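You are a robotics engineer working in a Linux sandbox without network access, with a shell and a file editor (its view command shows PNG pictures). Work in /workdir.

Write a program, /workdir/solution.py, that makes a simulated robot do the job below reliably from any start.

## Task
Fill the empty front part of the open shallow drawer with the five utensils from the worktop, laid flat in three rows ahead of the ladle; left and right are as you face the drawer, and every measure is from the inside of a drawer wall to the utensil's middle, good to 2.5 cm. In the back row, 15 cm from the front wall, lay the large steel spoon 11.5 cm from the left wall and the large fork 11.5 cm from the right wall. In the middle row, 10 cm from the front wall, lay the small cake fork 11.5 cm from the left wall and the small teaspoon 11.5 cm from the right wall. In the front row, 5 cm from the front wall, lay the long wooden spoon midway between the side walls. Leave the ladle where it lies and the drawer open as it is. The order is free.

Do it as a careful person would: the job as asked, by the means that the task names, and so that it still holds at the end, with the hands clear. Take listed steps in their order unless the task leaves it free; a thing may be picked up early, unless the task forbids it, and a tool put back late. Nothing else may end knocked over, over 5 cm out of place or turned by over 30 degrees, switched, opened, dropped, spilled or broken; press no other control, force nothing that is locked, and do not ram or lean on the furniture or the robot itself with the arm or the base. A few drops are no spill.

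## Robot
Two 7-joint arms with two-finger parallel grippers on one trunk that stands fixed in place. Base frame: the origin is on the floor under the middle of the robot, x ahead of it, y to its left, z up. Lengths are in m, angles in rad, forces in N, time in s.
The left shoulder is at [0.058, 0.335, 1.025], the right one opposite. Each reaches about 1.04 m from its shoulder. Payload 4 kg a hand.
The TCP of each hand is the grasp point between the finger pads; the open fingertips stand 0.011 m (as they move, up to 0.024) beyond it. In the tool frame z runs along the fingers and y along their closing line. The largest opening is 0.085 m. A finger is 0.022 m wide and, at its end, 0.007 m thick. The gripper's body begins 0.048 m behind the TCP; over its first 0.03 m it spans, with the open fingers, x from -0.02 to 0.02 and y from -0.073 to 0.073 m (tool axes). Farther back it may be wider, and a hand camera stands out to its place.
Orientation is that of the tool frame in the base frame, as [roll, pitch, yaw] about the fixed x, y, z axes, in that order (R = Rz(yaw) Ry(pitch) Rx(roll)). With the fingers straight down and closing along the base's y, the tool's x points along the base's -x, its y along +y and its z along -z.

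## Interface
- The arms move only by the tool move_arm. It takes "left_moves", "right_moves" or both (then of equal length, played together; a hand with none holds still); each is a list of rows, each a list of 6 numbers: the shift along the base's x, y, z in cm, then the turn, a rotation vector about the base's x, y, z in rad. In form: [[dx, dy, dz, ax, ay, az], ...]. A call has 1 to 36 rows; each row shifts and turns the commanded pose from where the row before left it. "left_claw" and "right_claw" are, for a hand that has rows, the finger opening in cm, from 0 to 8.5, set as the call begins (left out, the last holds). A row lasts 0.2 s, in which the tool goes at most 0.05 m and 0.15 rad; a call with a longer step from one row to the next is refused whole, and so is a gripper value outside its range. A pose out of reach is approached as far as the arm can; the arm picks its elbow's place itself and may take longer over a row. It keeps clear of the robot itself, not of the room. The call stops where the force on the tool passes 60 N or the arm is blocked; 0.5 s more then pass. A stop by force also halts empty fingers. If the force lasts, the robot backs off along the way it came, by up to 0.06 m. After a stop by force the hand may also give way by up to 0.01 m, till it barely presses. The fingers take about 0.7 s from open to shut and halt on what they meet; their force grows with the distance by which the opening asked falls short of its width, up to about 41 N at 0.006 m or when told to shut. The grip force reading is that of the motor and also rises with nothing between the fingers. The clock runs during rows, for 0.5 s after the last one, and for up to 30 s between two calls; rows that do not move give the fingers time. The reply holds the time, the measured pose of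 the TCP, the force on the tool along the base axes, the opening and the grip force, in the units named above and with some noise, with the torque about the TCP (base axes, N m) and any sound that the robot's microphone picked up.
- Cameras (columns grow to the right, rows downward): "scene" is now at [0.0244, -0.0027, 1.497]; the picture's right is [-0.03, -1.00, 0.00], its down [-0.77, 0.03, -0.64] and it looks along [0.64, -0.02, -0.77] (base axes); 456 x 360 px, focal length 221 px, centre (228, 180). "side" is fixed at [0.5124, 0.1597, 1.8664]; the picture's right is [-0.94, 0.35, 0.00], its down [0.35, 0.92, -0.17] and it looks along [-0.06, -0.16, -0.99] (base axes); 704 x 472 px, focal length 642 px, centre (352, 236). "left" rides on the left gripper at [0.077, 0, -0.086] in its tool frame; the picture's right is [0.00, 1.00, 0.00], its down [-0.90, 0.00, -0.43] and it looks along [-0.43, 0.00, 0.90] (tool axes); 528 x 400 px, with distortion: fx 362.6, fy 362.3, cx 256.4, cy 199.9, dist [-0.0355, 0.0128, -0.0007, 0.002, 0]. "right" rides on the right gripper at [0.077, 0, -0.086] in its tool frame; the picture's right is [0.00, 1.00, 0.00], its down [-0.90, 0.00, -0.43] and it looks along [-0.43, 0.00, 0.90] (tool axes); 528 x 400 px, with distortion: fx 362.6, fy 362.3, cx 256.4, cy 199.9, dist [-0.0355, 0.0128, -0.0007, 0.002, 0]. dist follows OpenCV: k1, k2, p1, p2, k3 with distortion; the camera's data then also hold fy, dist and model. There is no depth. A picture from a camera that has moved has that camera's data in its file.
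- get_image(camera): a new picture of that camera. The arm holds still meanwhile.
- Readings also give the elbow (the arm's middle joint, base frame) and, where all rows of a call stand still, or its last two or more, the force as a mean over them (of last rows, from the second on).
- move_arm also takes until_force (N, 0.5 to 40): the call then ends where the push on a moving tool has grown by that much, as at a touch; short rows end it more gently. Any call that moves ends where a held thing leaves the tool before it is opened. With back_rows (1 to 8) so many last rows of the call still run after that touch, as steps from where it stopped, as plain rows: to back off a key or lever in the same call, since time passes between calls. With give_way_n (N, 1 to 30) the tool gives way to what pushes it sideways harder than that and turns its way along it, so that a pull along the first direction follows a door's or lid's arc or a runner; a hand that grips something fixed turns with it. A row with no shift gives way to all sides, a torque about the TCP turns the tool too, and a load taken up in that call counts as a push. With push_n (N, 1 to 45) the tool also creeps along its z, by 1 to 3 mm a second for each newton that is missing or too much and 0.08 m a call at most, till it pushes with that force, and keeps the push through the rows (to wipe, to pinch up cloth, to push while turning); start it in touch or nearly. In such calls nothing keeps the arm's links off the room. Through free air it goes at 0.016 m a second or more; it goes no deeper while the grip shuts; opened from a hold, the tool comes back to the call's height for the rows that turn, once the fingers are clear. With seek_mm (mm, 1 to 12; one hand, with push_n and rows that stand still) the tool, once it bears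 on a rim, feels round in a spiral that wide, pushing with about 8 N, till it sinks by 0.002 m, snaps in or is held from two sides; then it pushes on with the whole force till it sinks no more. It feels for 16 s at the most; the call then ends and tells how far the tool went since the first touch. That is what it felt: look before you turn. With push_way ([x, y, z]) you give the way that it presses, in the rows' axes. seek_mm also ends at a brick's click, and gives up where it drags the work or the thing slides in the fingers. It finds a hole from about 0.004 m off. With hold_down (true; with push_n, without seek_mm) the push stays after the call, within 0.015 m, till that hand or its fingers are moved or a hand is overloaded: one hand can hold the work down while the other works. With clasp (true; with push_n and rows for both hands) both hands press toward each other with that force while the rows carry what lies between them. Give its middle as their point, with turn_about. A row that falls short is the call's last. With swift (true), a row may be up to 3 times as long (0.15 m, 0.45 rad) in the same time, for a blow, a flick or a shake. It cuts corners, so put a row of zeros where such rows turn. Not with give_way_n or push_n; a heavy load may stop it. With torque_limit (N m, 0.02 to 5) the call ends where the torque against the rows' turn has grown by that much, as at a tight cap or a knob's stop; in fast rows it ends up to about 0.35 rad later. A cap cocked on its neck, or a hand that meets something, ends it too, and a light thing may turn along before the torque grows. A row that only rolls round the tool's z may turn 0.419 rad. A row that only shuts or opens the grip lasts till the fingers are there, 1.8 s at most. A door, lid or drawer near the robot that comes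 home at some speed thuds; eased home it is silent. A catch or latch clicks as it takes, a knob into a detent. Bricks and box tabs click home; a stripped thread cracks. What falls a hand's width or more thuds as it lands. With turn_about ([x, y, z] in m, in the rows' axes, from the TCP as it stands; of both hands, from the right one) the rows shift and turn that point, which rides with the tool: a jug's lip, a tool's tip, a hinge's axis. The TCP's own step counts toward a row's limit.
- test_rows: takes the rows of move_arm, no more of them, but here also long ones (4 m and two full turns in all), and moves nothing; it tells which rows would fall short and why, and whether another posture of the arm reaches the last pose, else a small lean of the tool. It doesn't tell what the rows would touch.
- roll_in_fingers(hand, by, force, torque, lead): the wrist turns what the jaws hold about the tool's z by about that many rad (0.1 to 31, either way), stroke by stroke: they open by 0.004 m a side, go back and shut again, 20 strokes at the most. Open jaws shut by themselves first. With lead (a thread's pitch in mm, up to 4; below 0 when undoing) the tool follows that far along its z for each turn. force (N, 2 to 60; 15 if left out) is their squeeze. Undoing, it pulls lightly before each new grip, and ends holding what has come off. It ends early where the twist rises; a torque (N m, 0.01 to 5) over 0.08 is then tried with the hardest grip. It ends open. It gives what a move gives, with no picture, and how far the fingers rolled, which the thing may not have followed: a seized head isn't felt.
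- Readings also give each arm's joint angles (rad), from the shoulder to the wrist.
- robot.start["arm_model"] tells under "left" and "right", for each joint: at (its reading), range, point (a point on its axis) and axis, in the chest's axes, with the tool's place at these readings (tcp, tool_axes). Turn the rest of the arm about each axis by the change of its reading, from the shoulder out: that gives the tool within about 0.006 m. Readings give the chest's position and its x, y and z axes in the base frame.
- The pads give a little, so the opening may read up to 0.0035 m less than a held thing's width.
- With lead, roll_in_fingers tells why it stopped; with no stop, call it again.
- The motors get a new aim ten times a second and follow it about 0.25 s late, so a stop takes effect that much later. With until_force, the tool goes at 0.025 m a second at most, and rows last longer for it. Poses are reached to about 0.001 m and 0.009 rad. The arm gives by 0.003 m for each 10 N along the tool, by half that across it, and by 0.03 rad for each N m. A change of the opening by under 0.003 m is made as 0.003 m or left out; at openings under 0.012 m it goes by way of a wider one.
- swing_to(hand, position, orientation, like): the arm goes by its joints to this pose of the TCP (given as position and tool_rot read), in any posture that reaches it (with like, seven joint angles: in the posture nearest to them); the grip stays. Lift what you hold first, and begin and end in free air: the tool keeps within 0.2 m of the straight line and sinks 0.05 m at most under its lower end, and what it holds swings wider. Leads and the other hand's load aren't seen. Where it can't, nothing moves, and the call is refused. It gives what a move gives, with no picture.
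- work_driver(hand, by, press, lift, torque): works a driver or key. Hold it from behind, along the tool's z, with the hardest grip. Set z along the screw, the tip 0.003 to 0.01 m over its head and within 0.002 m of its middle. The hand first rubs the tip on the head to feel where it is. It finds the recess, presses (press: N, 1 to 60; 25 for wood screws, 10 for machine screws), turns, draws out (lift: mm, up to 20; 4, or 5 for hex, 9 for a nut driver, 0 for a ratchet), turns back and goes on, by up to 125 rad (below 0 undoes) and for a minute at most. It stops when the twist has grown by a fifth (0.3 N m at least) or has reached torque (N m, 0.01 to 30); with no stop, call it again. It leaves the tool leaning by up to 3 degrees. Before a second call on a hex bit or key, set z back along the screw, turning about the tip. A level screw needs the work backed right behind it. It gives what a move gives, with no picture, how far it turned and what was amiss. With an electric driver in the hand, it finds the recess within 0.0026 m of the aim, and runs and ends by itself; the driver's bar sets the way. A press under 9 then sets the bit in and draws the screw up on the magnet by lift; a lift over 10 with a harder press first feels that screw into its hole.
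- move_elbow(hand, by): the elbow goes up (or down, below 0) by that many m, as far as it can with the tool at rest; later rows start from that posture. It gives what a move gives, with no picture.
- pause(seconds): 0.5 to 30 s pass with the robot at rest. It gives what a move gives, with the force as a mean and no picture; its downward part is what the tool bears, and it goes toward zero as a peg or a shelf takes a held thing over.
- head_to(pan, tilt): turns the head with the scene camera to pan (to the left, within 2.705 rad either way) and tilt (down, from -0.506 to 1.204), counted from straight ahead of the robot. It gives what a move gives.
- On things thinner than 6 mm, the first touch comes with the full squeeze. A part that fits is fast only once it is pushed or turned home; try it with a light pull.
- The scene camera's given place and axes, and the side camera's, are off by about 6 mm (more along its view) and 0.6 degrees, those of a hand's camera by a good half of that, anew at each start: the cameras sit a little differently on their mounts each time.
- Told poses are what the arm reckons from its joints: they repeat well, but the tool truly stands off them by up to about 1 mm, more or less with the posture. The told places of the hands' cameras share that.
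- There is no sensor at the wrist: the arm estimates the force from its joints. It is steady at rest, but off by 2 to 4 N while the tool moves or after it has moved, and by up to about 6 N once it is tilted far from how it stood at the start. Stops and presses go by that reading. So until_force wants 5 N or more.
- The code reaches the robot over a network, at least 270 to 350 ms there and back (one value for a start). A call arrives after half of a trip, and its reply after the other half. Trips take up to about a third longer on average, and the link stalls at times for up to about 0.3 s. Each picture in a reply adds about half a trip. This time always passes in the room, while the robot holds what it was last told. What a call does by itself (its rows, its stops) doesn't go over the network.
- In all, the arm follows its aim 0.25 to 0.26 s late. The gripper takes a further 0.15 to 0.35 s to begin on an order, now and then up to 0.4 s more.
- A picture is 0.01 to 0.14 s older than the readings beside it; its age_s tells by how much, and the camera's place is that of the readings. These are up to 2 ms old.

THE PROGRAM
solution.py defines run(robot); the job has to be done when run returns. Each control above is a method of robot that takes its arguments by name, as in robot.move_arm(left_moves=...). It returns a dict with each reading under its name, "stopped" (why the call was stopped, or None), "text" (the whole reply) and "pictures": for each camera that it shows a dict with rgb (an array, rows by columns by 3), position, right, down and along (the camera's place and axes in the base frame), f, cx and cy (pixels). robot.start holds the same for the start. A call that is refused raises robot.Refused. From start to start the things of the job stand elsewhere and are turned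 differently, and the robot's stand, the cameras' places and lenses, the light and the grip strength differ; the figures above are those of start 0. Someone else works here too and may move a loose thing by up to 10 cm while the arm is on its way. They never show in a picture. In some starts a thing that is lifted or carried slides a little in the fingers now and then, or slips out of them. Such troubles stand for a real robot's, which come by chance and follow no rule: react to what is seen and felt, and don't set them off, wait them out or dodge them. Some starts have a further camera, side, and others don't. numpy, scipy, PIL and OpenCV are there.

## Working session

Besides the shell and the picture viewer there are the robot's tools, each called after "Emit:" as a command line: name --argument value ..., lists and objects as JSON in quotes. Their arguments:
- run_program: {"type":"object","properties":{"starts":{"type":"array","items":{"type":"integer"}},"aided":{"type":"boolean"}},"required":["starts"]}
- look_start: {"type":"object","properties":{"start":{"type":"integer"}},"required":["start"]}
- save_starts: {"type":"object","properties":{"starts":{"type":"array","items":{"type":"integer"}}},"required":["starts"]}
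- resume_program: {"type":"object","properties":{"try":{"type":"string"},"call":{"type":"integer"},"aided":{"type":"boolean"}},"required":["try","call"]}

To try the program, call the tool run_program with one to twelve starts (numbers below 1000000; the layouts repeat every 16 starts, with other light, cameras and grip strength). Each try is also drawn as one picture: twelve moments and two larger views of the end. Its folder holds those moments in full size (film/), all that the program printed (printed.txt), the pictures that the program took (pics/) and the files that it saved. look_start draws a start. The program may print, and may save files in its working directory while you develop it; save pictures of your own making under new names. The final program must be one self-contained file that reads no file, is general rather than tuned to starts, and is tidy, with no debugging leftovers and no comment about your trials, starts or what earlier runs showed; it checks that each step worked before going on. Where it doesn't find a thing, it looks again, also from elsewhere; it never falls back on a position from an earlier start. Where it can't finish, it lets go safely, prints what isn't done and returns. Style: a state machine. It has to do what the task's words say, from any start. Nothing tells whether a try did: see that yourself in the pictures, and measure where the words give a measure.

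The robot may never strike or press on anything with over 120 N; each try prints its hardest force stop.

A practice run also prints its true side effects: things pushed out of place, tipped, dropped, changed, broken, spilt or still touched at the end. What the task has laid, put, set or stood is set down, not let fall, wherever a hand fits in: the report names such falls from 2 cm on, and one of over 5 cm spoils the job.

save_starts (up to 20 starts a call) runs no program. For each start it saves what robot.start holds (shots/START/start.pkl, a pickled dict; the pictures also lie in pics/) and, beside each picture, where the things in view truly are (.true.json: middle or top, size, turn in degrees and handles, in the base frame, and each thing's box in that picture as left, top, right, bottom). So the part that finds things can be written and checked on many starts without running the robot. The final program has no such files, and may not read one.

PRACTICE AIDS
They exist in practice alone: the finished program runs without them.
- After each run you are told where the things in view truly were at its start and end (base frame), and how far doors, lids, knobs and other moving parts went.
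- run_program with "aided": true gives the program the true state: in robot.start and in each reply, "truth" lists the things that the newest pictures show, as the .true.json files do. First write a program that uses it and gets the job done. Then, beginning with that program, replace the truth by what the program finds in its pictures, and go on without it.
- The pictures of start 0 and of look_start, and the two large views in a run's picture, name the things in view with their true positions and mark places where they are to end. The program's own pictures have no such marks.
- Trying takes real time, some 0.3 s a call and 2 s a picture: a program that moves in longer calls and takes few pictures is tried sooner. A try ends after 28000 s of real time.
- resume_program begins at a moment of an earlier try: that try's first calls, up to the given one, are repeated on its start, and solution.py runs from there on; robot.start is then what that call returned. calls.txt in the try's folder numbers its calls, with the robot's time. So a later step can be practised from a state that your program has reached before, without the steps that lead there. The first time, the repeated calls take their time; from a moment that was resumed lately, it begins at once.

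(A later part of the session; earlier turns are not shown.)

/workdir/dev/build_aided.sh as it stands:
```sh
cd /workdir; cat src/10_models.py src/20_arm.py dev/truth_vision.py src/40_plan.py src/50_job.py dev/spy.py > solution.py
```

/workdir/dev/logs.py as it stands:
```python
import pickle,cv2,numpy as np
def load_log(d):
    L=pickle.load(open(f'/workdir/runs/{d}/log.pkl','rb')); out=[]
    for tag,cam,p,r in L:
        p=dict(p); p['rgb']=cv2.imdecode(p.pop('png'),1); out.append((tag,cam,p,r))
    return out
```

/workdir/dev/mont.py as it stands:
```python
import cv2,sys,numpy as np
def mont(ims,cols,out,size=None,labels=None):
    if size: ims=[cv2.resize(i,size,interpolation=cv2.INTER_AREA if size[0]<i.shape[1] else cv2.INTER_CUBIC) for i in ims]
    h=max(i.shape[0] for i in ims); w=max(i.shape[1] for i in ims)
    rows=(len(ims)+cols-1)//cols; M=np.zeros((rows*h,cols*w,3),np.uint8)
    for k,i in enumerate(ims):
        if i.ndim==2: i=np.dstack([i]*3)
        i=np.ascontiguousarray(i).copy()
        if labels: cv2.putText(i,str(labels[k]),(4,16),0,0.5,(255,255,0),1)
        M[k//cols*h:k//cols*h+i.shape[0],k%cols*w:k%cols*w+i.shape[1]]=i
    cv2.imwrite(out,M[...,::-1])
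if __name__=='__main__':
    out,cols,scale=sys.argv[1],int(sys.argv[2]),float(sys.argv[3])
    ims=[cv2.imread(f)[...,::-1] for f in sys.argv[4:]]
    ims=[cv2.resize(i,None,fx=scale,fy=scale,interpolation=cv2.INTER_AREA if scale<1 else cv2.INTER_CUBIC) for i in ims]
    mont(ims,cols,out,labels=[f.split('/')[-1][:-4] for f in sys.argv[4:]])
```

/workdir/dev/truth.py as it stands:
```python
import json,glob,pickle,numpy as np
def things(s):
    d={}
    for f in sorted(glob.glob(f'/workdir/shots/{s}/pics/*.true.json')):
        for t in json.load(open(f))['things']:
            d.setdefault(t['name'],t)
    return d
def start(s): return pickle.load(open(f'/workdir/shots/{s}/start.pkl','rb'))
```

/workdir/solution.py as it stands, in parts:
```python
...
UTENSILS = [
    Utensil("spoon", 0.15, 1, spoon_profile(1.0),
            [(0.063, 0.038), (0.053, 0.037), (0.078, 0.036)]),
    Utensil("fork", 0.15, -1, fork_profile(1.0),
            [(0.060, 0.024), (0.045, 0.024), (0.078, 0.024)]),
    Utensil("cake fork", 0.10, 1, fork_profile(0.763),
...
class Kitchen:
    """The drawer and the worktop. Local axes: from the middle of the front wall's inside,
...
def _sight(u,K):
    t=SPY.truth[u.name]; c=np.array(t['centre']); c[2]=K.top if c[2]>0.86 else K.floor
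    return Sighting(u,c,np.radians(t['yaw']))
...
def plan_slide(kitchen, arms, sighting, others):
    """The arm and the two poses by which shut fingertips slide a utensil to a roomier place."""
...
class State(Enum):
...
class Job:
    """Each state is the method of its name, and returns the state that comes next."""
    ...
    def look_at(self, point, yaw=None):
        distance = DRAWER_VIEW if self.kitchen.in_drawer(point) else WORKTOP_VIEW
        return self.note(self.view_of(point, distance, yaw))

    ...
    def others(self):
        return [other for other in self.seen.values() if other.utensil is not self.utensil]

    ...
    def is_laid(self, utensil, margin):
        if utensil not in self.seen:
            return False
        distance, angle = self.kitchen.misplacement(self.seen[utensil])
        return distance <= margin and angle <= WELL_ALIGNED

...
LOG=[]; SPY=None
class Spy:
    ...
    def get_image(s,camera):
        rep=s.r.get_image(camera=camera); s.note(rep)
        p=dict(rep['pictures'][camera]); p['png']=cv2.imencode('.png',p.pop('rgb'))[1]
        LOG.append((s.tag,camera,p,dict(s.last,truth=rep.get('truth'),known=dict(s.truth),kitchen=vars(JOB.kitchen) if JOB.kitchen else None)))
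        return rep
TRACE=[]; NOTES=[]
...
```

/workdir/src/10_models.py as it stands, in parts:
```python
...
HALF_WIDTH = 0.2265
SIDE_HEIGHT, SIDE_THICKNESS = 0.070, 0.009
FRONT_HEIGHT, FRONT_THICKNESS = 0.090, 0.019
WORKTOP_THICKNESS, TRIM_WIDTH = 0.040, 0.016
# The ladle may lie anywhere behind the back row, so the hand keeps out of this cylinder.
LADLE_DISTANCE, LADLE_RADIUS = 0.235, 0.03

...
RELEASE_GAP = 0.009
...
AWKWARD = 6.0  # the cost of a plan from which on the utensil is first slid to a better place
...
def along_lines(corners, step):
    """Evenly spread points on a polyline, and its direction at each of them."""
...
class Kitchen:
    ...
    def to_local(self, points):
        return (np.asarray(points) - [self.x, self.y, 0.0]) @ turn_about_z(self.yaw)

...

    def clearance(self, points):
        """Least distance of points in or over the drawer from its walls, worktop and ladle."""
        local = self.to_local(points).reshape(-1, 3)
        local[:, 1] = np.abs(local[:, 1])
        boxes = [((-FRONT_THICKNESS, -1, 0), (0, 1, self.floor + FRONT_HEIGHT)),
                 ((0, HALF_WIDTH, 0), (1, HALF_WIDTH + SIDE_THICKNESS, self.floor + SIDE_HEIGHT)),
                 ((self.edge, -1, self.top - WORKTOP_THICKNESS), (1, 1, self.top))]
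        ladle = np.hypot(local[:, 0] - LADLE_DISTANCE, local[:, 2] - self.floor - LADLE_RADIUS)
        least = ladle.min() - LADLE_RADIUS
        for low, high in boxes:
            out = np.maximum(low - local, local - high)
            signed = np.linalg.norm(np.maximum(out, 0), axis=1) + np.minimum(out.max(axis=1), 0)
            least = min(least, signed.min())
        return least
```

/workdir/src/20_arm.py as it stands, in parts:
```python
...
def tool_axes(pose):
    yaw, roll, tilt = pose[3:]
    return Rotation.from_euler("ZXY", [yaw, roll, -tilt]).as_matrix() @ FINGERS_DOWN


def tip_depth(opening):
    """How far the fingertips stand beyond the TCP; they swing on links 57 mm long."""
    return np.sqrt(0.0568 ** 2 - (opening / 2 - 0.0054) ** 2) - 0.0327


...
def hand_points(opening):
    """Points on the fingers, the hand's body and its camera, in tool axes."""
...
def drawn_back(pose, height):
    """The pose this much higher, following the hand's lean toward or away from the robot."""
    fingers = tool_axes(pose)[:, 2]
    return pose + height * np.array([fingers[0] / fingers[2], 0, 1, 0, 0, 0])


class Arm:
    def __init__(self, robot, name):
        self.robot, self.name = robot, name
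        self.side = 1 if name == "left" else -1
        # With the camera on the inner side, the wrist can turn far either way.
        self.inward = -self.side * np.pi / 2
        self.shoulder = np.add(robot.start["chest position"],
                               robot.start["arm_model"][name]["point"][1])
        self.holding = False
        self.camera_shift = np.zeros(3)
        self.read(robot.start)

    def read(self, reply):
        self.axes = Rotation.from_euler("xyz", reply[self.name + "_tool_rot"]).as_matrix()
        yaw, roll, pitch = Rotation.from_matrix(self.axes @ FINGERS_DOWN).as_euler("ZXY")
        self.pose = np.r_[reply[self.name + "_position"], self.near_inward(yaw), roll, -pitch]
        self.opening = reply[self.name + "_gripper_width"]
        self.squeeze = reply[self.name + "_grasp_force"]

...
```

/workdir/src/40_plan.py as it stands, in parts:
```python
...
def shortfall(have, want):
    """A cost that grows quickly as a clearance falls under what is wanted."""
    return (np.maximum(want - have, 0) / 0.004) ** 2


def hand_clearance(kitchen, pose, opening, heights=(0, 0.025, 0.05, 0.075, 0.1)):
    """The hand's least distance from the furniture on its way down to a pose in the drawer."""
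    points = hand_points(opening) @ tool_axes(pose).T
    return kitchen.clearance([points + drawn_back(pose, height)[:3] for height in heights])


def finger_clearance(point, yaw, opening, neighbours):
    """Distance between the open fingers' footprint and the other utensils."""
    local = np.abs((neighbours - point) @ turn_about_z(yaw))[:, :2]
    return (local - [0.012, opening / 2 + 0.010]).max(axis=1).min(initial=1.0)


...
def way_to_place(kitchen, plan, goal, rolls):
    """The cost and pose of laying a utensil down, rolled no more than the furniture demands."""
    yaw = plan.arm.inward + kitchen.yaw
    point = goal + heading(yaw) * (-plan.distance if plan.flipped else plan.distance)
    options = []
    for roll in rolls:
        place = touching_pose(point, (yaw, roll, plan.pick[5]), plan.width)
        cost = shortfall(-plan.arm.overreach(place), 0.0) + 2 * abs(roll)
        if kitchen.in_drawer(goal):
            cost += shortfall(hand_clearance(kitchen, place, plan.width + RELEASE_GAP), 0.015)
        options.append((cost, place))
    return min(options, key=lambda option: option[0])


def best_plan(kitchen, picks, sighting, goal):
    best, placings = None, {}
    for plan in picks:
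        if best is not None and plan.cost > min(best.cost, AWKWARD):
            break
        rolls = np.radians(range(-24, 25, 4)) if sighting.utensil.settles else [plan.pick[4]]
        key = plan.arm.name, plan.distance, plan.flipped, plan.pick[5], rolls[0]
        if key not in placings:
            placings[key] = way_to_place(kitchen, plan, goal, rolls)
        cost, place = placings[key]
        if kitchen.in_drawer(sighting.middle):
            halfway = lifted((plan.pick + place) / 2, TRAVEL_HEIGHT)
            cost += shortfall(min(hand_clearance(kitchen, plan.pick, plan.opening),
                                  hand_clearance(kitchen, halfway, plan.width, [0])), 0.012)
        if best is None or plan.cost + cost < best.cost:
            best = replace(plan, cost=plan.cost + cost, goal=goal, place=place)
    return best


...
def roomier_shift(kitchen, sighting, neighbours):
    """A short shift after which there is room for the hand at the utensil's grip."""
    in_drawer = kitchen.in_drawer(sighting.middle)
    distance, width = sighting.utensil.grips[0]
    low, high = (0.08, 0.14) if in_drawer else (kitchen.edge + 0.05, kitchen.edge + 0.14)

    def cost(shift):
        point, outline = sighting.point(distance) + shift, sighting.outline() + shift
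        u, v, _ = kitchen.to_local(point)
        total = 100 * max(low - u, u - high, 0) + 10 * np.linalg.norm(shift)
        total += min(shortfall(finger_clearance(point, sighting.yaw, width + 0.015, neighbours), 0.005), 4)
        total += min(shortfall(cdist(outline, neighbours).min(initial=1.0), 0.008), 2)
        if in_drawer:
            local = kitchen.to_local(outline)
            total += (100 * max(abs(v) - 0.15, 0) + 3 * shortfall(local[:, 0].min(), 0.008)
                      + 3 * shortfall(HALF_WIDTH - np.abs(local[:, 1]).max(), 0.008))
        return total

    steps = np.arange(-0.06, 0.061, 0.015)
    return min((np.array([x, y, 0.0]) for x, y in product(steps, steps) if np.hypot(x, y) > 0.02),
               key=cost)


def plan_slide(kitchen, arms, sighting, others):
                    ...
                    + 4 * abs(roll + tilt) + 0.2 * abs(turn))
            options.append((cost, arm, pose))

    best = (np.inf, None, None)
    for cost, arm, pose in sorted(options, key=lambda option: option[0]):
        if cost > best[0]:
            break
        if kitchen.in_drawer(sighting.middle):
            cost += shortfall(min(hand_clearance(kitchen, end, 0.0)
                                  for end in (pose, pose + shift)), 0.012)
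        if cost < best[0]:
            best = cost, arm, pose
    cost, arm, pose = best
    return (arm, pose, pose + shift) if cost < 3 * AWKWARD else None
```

```bash
cd /workdir && python3 - <<'EOF'
p='src/10_models.py'; s=open(p).read()
a=s.index('    def clearance(self')
s=s[:a]+'''    def clearances(self, points):
        """Least distances of points in or over the drawer from the furniture and from the ladle."""
        local = self.to_local(points).reshape(-1, 3)
        local[:, 1] = np.abs(local[:, 1])
        boxes = [((-FRONT_THICKNESS, -1, 0), (0, 1, self.floor + FRONT_HEIGHT)),
                 ((0, HALF_WIDTH, 0), (1, HALF_WIDTH + SIDE_THICKNESS, self.floor + SIDE_HEIGHT)),
                 ((self.edge, -1, self.top - WORKTOP_THICKNESS), (1, 1, self.top))]
        least = np.inf
        for low, high in boxes:
            out = np.maximum(low - local, local - high)
            signed = np.linalg.norm(np.maximum(out, 0), axis=1) + np.minimum(out.max(axis=1), 0)
            least = min(least, signed.min())
        ladle = np.hypot(local[:, 0] - LADLE_DISTANCE, local[:, 2] - self.floor - LADLE_RADIUS)
        return least, ladle.min() - LADLE_RADIUS


'''
s=s.replace('LADLE_DISTANCE, LADLE_RADIUS = 0.235, 0.03','LADLE_DISTANCE, LADLE_RADIUS = 0.235, 0.033')
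open(p,'w').write(s)
p='src/40_plan.py'; s=open(p).read()
a=s.index('def hand_clearance'); b=s.index('def finger_clearance')
s=s[:a]+'''def tightness(kitchen, pose, opening, heights=(0, 0.025, 0.05, 0.075, 0.1)):
    """The cost of the hand's nearness to things on its way down to a pose in the drawer."""
    points = hand_points(opening) @ tool_axes(pose).T
    furniture, ladle = kitchen.clearances([points + drawn_back(pose, h)[:3] for h in heights])
    return shortfall(furniture, 0.015) + min(shortfall(ladle, 0.01), AWKWARD)


'''+s[b:]
s=s.replace("cost += shortfall(hand_clearance(kitchen, place, plan.width + RELEASE_GAP), 0.015)","cost += tightness(kitchen, place, plan.width + RELEASE_GAP)")
s=s.replace('''            cost += shortfall(min(hand_clearance(kitchen, plan.pick, plan.opening),
                                  hand_clearance(kitchen, halfway, plan.width, [0])), 0.012)
''','''            cost += 0.6 * max(tightness(kitchen, plan.pick, plan.opening),
                              tightness(kitchen, halfway, plan.width, [0]))
''')
s=s.replace('''            cost += shortfall(min(hand_clearance(kitchen, end, 0.0)
                                  for end in (pose, pose + shift)), 0.012)
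''','''            cost += max(tightness(kitchen, end, 0.0) for end in (pose, pose + shift))
''')
s=s.replace('''    low, high = (0.08, 0.14) if in_drawer else (kitchen.edge + 0.05, kitchen.edge + 0.14)
''','''    best_u = np.clip(sighting.utensil.row, 0.09, 0.125) if in_drawer else kitchen.edge + 0.08
''').replace("total = 100 * max(low - u, u - high, 0) + 10 * np.linalg.norm(shift)","total = 200 * max(abs(u - best_u) - 0.015, 0) + 10 * np.linalg.norm(shift)")
open(p,'w').write(s)
EOF
cat > dev/resume_patch.py <<'EOF'

def _resume_setup(robot):
    if 'arm_model' not in robot.start:
        robot.start['arm_model']={'left':{'point':[None,[0.058,0.335,0.0]]},'right':{'point':[None,[0.058,-0.335,0.0]]}}
EOF
python3 -c "
import sys; sys.path.insert(0,'dev')
from truth import *
print(start(0)['arm_model']['left']['point'])"
sh dev/build_aided.sh; python3 dev/slidetest.py | grep slide; sed -n 28,40p runs/010_start11/calls.txt | cut -c1-120
```

```text
[[0.06, 0.33, -0.1284], [0.0584, 0.3351, 0.0], [0.0986, 0.354, 0.2058], [0.1375, 0.3612, 0.4125], [0.3175, 0.2579, 0.4326], [0.4105, 0.208, 0.4424], [0.4102, 0.2078, 0.275]]
wooden spoon [ 0.12  -0.068] -112: c45.0 slide [90  0  0] [0.   0.06] c4.6 grip r 0.03 [68. 16.  8.] 0.4
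teaspoon     [ 0.13  -0.064] -44: c9.0 slide [180   0   0] [-0.06  0.  ] c-0.6 grip r 0.044 [136.   0.   0.] 0.1
wooden spoon [0.164 0.041] -77: c41.8 slide [-135    0    0] [-0.06  -0.015] c4.6 grip l 0.03 [-77. -12.   0.] 0.8
teaspoon     [0.118 0.154] -116: c11.0 slide [-90   0   0] [ 0.015 -0.015] c11.6 slide [-90   0   0] [-0.015 -0.015] c9.7 slide [-90   0   0] [-0.015 -0.06 ] c-0.5 grip l 0.044 [-116.    0.    0.] 0.3
cake fork    [0.213 0.022] -87: c39.0 slide [-180    0  -26] [-0.06  0.03] c3.5 grip l 0.047 [-87.   8.   8.] 1.5
wooden spoon [0.18  0.022] -81: c45.1 slide [-90  26   0] [-0.06  0.  ] c13.7 slide [-90   0   0] [-0.03  0.  ] c2.7 grip l 0.03 [-81. -16.   0.] 1.3
teaspoon     [ 0.192 -0.159] -94: c9.8 slide [ 90 -26   0] [-0.06  0.06] c9.4 slide [90  0  0] [-0.03  0.  ] c-0.7 grip r 0.044 [86.  0.  0.] 1.1
teaspoon     [0.195 0.112] -77: c10.4 slide [-90  26   0] [-0.06  0.  ] c13.3 slide [-135    0    0] [-0.06 -0.06] c-0.5 grip l 0.044 [-77.   0.   0.] 1.2
wooden spoon [ 0.134 -0.065] -106: c17.2 slide [90  0  0] [-0.015  0.06 ] c4.2 grip r 0.03 [74. 16. 16.] 0.5
teaspoon     [ 0.176 -0.147] -114: c13.9 slide [ 90 -26   0] [-0.06   0.045] c-0.7 grip r 0.044 [66.  0.  0.] 0.6
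cake fork    [0.148 0.149] -107: c12.0 slide [-90   0   0] [-0.045 -0.015] c-0.6 grip l 0.047 [-107.    0.    0.] 0.1
teaspoon     [ 0.185 -0.043] -103: c7.5 slide [ 90 -26   0] [-0.06  -0.015] c1.3 grip r 0.052 [77.  0.  0.] 0.8
wooden spoon [ 0.129 -0.006] -84: c16.3 slide [90  0  0] [-0.03   0.015] c3.4 grip l 0.0 [-84. -16.   0.] 0.6
teaspoon     [ 0.208 -0.108] -94: c28.6 slide [180   0 -26] [-0.06   0.015] c19.8 slide [180   0   0] [-0.045  0.   ] c-0.7 grip r 0.044 [86.  0.  0.] 1.2
fork         [ 0.015 -0.121] -88: c18.9 slide [90 26  0] [0.06  0.045] c0.0 grip r 0.06 [92.  4.  0.] 1.2
teaspoon     [ 0.131 -0.038] -40: c9.9 slide [180   0   0] [-0.06  0.  ] c-0.6 grip r 0.044 [140.   0.   0.] 0.1
wooden spoon [0.169 0.069] -107: c45.6 slide [-90  26   0] [-0.06 -0.03] c2.9 grip r 0.03 [73. 16.  8.] 0.6
28 54.3 s move_arm
29 56.5 s move_arm
30 56.8 s get_image
31 59.8 s move_arm
32 60.2 s get_image
33 65.0 s move_arm
34 65.3 s get_image
35 66.5 s move_arm
36 68.9 s move_arm
37 69.9 s move_arm
38 71.8 s move_arm
39 72.9 s move_arm
40 74.5 s move_arm
```

```bash
cd /workdir && cat > dev/resume_run.py <<'EOF'

def run(robot):
    global SPY,JOB
    if 'arm_model' not in robot.start:
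        robot.start['arm_model']={'left':{'point':[None,[0.058,0.335,0.0]]},'right':{'point':[None,[0.058,-0.335,0.0]]}}
    SPY=Spy(robot); JOB=J=Job(SPY)
    SPY.get_image('scene')
    J.kitchen=Kitchen(0.261,0.001,0.0,0.764,0.9,0.22); J.arm=J.arms[0]; J.utensil=UTENSILS[0]
    for u in UTENSILS: J.seen[u]=_sight(u,J.kitchen)
    J.find_drawer=lambda: State.SEARCH
    done=set(); chk=J.check; sl=J.slide
    def check():
        r=chk()
        if J.utensil not in done and J.utensil.name in('fork','teaspoon','wooden spoon') and J.is_laid(J.utensil,0.02):
            done.add(J.utensil); return State.SLIDE
        return r
    def slide():
        u=J.utensil; t0=dict(SPY.truth[u.name]); w=plan_slide(J.kitchen,J.arms,J.seen[u],J.others())
        r=sl(); SPY.tag='slid:'+u.name; J.look_at(J.seen[u].middle); t=SPY.truth[u.name]
        print('slide',u.name,np.degrees(w[1][3:]).round(),(w[2]-w[1])[:2].round(3),'got',np.subtract(t['centre'],t0['centre']).round(3),t0['yaw'],t['yaw'],t['tilt'],SPY.truth['pan unit drawer']['top'])
        return r
    J.check=check; J.slide=slide
    try: J.run()
    finally:
        pickle.dump(LOG,open('log.pkl','wb')); pickle.dump(TRACE,open('trace.pkl','wb')); open('notes.txt','w').write('\n'.join(NOTES)+'\n')
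EOF
sh dev/build_aided.sh; cat dev/resume_run.py >> solution.py
```

```text
(no output)
```

Emit:
resume_program --try "010_start11" --call 29 --aided true

```text
start 11: the program ran to its end; ended at 482 s after 244 calls; force stops 0; side effects: none; picture: runs/011_start11/film.png
truly, at the start (base frame, m): spoon middle [0.533, 0.105, 0.905], turned -90.0 degrees; pan unit drawer top [0.493, 0.001, 0.764], turned -90.0 degrees; fork middle [0.634, 0.12, 0.905], turned -90.0 degrees; cake fork middle [0.55, -0.12, 0.905], turned -90.0 degrees; teaspoon middle [0.63, -0.121, 0.905], turned -90.0 degrees; wooden spoon middle [0.684, -0.072, 0.908], turned -90.0 degrees; dishwasher power button middle [0.494, -0.303, 0.818], slid to -0.0 (shut 0.0, open 0.004); dishwasher dial middle [0.485, -0.402, 0.818], turned to 0.0 degrees (shut 0.0, open 120.0); ladle middle [0.493, 0.037, 0.801], turned -90.0 degrees; utensil drawer middle [0.45, 0.001, 0.784], slid to 0.26 (shut 0.0, open 0.384)
truly, at the end (base frame, m): spoon middle [0.409, 0.111, 0.768], turned -90.0 degrees; pan unit drawer top [0.492, 0.001, 0.764], turned -90.0 degrees; fork middle [0.408, -0.112, 0.769], turned -90.0 degrees; cake fork middle [0.359, 0.113, 0.769], turned -90.0 degrees; teaspoon middle [0.357, -0.111, 0.769], turned -89.0 degrees; wooden spoon middle [0.312, 0.001, 0.772], turned -90.0 degrees; dishwasher dial middle [0.485, -0.402, 0.818], turned to 0.0 degrees (shut 0.0, open 120.0); cooker front right knob middle [0.007, 0.582, 0.842], turned to 180.0 degrees (shut 180.0, open 0.0)
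truly, parts that move: dishwasher power button slides from 0 (shut) to 4 (open) mm: -0 at the start, -0 to -0 on the way, -0 at the end; dishwasher dial turns from 0 (shut) to 120 (open) degrees: 0 at the start, 0 to 0 on the way, 0 at the end; utensil drawer slides from 0 (shut) to 384 (open) mm: 260 at the start, 256.9 to 260.8 on the way, 260.8 at the end; cooker front right knob turns from 180 (shut) to 0 (open) degrees: 180 at the start, 180 to 180 on the way, 180 at the end; foil drawer slides from 0 (shut) to 384 (open) mm: 0 at the start, 0 to 0 on the way, 0 at the end; pan cupboard door turns from 0 (shut) to 100 (open) degrees: 0 at the start, 0 to 0 on the way, 0 at the end
slide spoon [-180.    0.    0.] [-0.06  0.  ] got [-0.059 -0.001  0.   ] -61.0 -61.0 177 [0.493, 0.001, 0.764]
slide fork [180.   0.   0.] [-0.03  0.03] got [-0.029  0.028  0.   ] -90.0 -90.0 0 [0.494, 0.001, 0.764]
slide teaspoon [90.  0.  0.] [-0.015  0.015] got [-0.014  0.014  0.   ] -90.0 -90.0 0 [0.495, 0.001, 0.764]
slide wooden spoon [-180.    0.    0.] [0.03 0.  ] got [0.022 0.001 0.   ] -90.0 -95.0 13 [0.496, 0.001, 0.764]
All five utensils are laid.
```

```bash
cd /workdir && python3 - <<'EOF'
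import sys; sys.path.insert(0,'/workdir/dev')
from logs import *; from mont import mont
ims=[];lab=[]
for d in ('010_start1','010_start4','010_start10'):
    L=load_log(d)
    for t,c,p,r in L[:4]: ims.append(p['rgb']); lab.append(d[4:]+' '+c)
mont(ims,4,'dev/a.png',labels=lab)
EOF
```

```text
(no output)
```

View /workdir/dev/a.png

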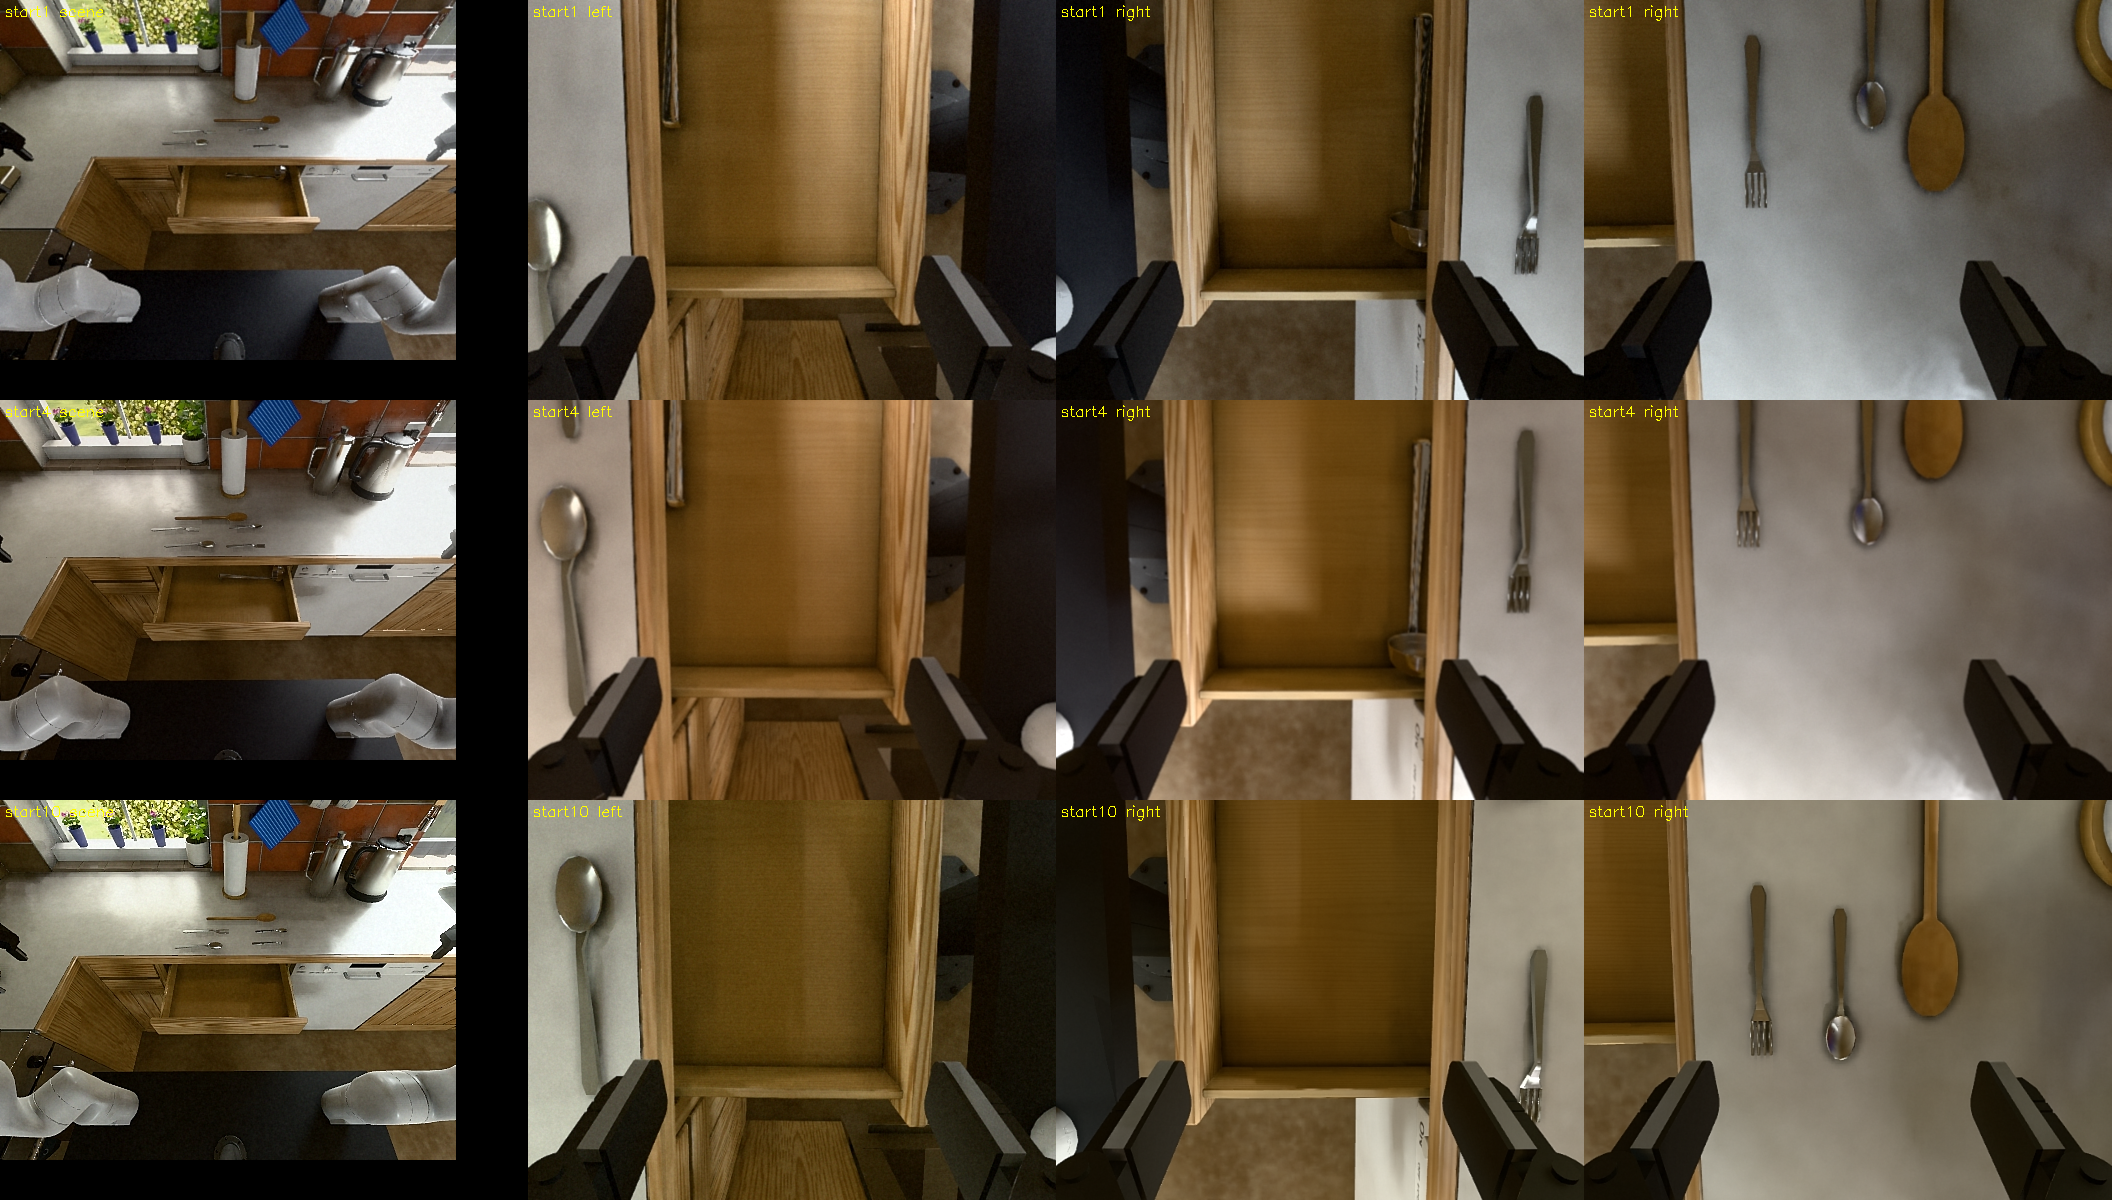

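```bash
cd /workdir && cat > src/30_vision.py <<'EOF'
# ---------------------------------------------------------------- seeing


def edge_tensor(rgb, blur):
    """Products of the gradients of brightness and colour, free of the light's strength."""
    red, green, blue = cv2.split(np.log(cv2.GaussianBlur(rgb.astype(np.float32), (0, 0), blur) + 12))
    channels = cv2.merge([(red + green + blue) / 3, 0.8 * (red - blue)])
    dx, dy = (cv2.Sobel(channels, -1, *order, scale=blur / 8) for order in ((1, 0), (0, 1)))
    return cv2.merge([(dx * dx).sum(axis=2), (dx * dy).sum(axis=2), (dy * dy).sum(axis=2)])


def edge_strength(tensor, way_x, way_y, half):
    """From 0 to 1, how plainly an edge runs along a direction; a contrast of `half` gives 0.5."""
    xx, xy, yy = np.moveaxis(tensor, -1, 0)
    lengthwise = np.maximum(xx * way_x ** 2 + 2 * xy * way_x * way_y + yy * way_y ** 2, 0)
    contrast = np.maximum(np.sqrt(np.maximum(xx + yy - lengthwise, 0)) - 1.5 * np.sqrt(lengthwise), 0)
    return contrast / (contrast + half)


def climb(score, start, steps):
    """The nearest peak of a score, searched with steps of these sizes."""
    simplex = np.vstack([np.zeros(len(steps)), np.eye(len(steps))])
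    peak = minimize(lambda p: -score(start + p * steps), simplex[0], method="Nelder-Mead",
                    options={"initial_simplex": simplex, "xatol": 0.05, "fatol": 1e-3})
    return start + peak.x * steps, -peak.fun


class View:
    """A picture with its camera, and the hand that carries it, if any."""

    def __init__(self, picture, arm=None):
        self.picture, self.arm, self.rgb = picture, arm, np.asarray(picture["rgb"])
        self.axes = np.column_stack([picture["right"], picture["down"], picture["along"]])
        self.tensors = {}
        self.free = np.zeros(self.rgb.shape[:2], np.uint8)
        self.free[3:-3, 3:-3] = 1
        if arm:
            self.tcp, self.tool_axes, self.opening = arm.pose[:3], arm.axes, arm.opening
            self.mask_fingers()

    @property
    def position(self):
        shift = self.tool_axes @ self.arm.camera_shift if self.arm else 0.0
        return np.asarray(self.picture["position"]) + shift

    def mask_fingers(self):
        half, tip = self.opening / 2, tip_depth(self.opening)
        corners = np.array([(x, half + y, tip + z) for x in (-0.013, 0.013) for y, z in (
            (-0.001, 0.001), (0.009, 0.001), (0.018, -0.02), (0.035, -0.05), (-0.001, -0.045))])
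        for side in (1, -1):
            pixels = self.project(self.tcp + (corners * [1, side, 1]) @ self.tool_axes.T)
            corner = [[self.rgb.shape[1] * (side > 0), y] for y in (pixels[:, 1].min() + 90, 1000)]
            cv2.fillConvexPoly(self.free, cv2.convexHull(np.vstack([pixels, corner]).astype(np.int32)), 0)

    def project(self, points):
        camera = self.picture
        local = (points - self.position) @ self.axes
        x, y = np.moveaxis(np.clip(local[..., :2] / np.maximum(local[..., 2:], 1e-3), -2, 2), -1, 0)
        k1, k2, p1, p2, k3 = camera.get("dist", np.zeros(5))
        r2 = x * x + y * y
        radial = 1 + r2 * (k1 + r2 * (k2 + r2 * k3))
        x, y = (x * radial + 2 * p1 * x * y + p2 * (r2 + 2 * x * x),
                y * radial + 2 * p2 * x * y + p1 * (r2 + 2 * y * y))
        return np.stack([camera["cx"] + camera["f"] * x,
                         camera["cy"] + camera.get("fy", camera["f"]) * y], axis=-1)

    @staticmethod
    def sample(image, pixels, interpolation=cv2.INTER_LINEAR):
        grid = pixels.reshape(-1, pixels.shape[-2], 2).astype(np.float32)
        return cv2.remap(image, grid, None, interpolation).reshape(pixels.shape[:-1] + image.shape[2:])

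    def shows(self, points):
        return self.sample(self.free, self.project(points), cv2.INTER_NEAREST) > 0

    def edges_at(self, points, ways, blur, half):
        """The strength of edges that run through the points in these directions."""
        if blur not in self.tensors:
            self.tensors[blur] = edge_tensor(self.rgb, blur)
        pixels = self.project(points)
        way = self.project(points + 0.001 * ways) - pixels
        way /= np.linalg.norm(way, axis=-1, keepdims=True) + 1e-9
        return edge_strength(self.sample(self.tensors[blur], pixels), way[..., 0], way[..., 1], half)


def sample_lines(lines, step):
    return tuple(np.vstack(part) for part in zip(*(along_lines(line, step) for line in lines)))


def calibrate_camera(arm, views):
    """Finds how the camera sits off its told place, from the open fingertips in its pictures."""
    half, tip = views[0].opening / 2, tip_depth(views[0].opening)
    outline = np.array([(0.011, half + 0.0065, tip - 0.012), (0.011, half + 0.0065, tip), (0.011, half, tip),
                        (-0.011, half, tip), (-0.011, half, tip - 0.022)])
    points, ways = sample_lines([outline, outline * [1, -1, 1]], 0.001)

    def score(shift, blur):
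        offsets = points - shift[..., None, :]
        return np.mean([view.edges_at(view.tcp + offsets @ view.tool_axes.T, ways @ view.tool_axes.T,
                                      blur, 0.2).mean(axis=-1) for view in views], axis=0)

    arm.camera_shift = np.zeros(3)
    shifts = np.array(list(product(np.arange(-0.012, 0.0121, 0.0015), repeat=3)))
    best = shifts[np.argmax(score(shifts, 2.5))]
    arm.camera_shift, quality = climb(lambda shift: score(shift, 1.2), best, np.full(3, 0.001))
    return quality
EOF
cat > dev/vlib.py <<'EOF'
import sys,types,glob,os; sys.path.insert(0,'/workdir/dev')
src=''.join(open(f'/workdir/src/{n}.py').read() for n in ('10_models','20_arm','30_vision','40_plan'))
exec(compile(src,'src','exec'),globals())
from logs import load_log
from mont import mont
class FakeArm(Arm):
    def __init__(s,name): s.name=name; s.side=1 if name=='left' else -1; s.inward=-s.side*np.pi/2; s.camera_shift=np.zeros(3)
def mkview(arms,cam,p,r):
    if cam=='scene': return View(p)
    a=arms[cam]; a.read(r); return View(p,a)
def true_kitchen(r):
    d=r['known']['pan unit drawer']['top']; return Kitchen(d[0]-0.232,d[1],0.0,0.764,0.9,0.22)
def draw(view,pts,col=(0,255,0),im=None,k=1):
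    if im is None: im=cv2.resize(view.rgb,None,fx=k,fy=k,interpolation=cv2.INTER_CUBIC)
    for x,y in (view.project(pts)+0.5)*k-0.5:
        if 0<=x<im.shape[1]-1 and 0<=y<im.shape[0]-1: im[int(round(y)),int(round(x))]=col
    return im
EOF
cat > dev/caltest.py <<'EOF'
from vlib import *
import time
ims=[]
for d in ('010_start1','010_start4','010_start10','010_start11'):
    L=load_log(d); arms={n:FakeArm(n) for n in('left','right')}
    for n,a in arms.items():
        vs=[mkview(arms,c,p,r) for t,c,p,r in L if c==n and t.split(':')[0] in('find_drawer','survey')]
        res=[]
        for v in vs[:3]:
            t0=time.time(); q=calibrate_camera(a,[v]); res.append(f'{(a.camera_shift*1000).round(1)} {q:.2f}')
        calibrate_camera(a,vs[:2])
        # truth check: refine the shift from the worktop's utensils is done later
        print(d,n,' | '.join(res),round(time.time()-t0,2))
        v=vs[1]; half,tip=v.opening/2,tip_depth(v.opening)
        o=np.array([(0.011, half + 0.0065, tip - 0.012), (0.011, half + 0.0065, tip), (0.011, half, tip),(-0.011, half, tip), (-0.011, half, tip - 0.022)])
        pts,_=sample_lines([o,o*[1,-1,1]],0.0005)
        v=mkview(arms,n,v.picture,[r for t,c,p,r in L if p is v.picture][0])
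        im=draw(v,v.tcp+pts@v.tool_axes.T,k=2); m=cv2.resize(v.free,None,fx=2,fy=2,interpolation=0); im[cv2.Canny(m*255,50,100)>0]=(255,0,0)
        ims.append(im[460:])
mont(ims[:6],2,'/workdir/dev/a.png')
EOF
cd dev && python3 caltest.py
```

```text
010_start1 left [-4.3  0.9  4.1] 0.42 | [-4.   0.7  4.4] 0.48 0.29
010_start1 right [-0.5  0.9  0.9] 0.48 | [0.3 0.7 1.7] 0.50 | [0.1 0.7 1.7] 0.42 0.27
010_start4 left [ 0.9 -0.4 -3. ] 0.40 | [ 1.4 -0.3 -2. ] 0.45 | [ 1.3 -0.2 -2.2] 0.46 0.3
010_start4 right [-0.4  1.   1.4] 0.44 | [-0.6  1.   2.2] 0.46 | [-0.4  0.5  1.3] 0.45 0.28
010_start10 left [-2.  -4.1  3.8] 0.43 | [-1.4 -3.8  4.2] 0.49 0.29
010_start10 right [-1.  -1.2  1.6] 0.44 | [-1.8 -1.8  1.6] 0.46 | [-1.6 -1.6  1.4] 0.44 0.28
010_start11 left [1.9 0.2 2.5] 0.45 | [ 1.6 -0.1  3.3] 0.52 0.29
010_start11 right [ 2.5 -0.3 -0.2] 0.48 | [ 2.6 -0.4  0.2] 0.51 | [ 1.9 -0.3 -0.5] 0.48 0.3
```

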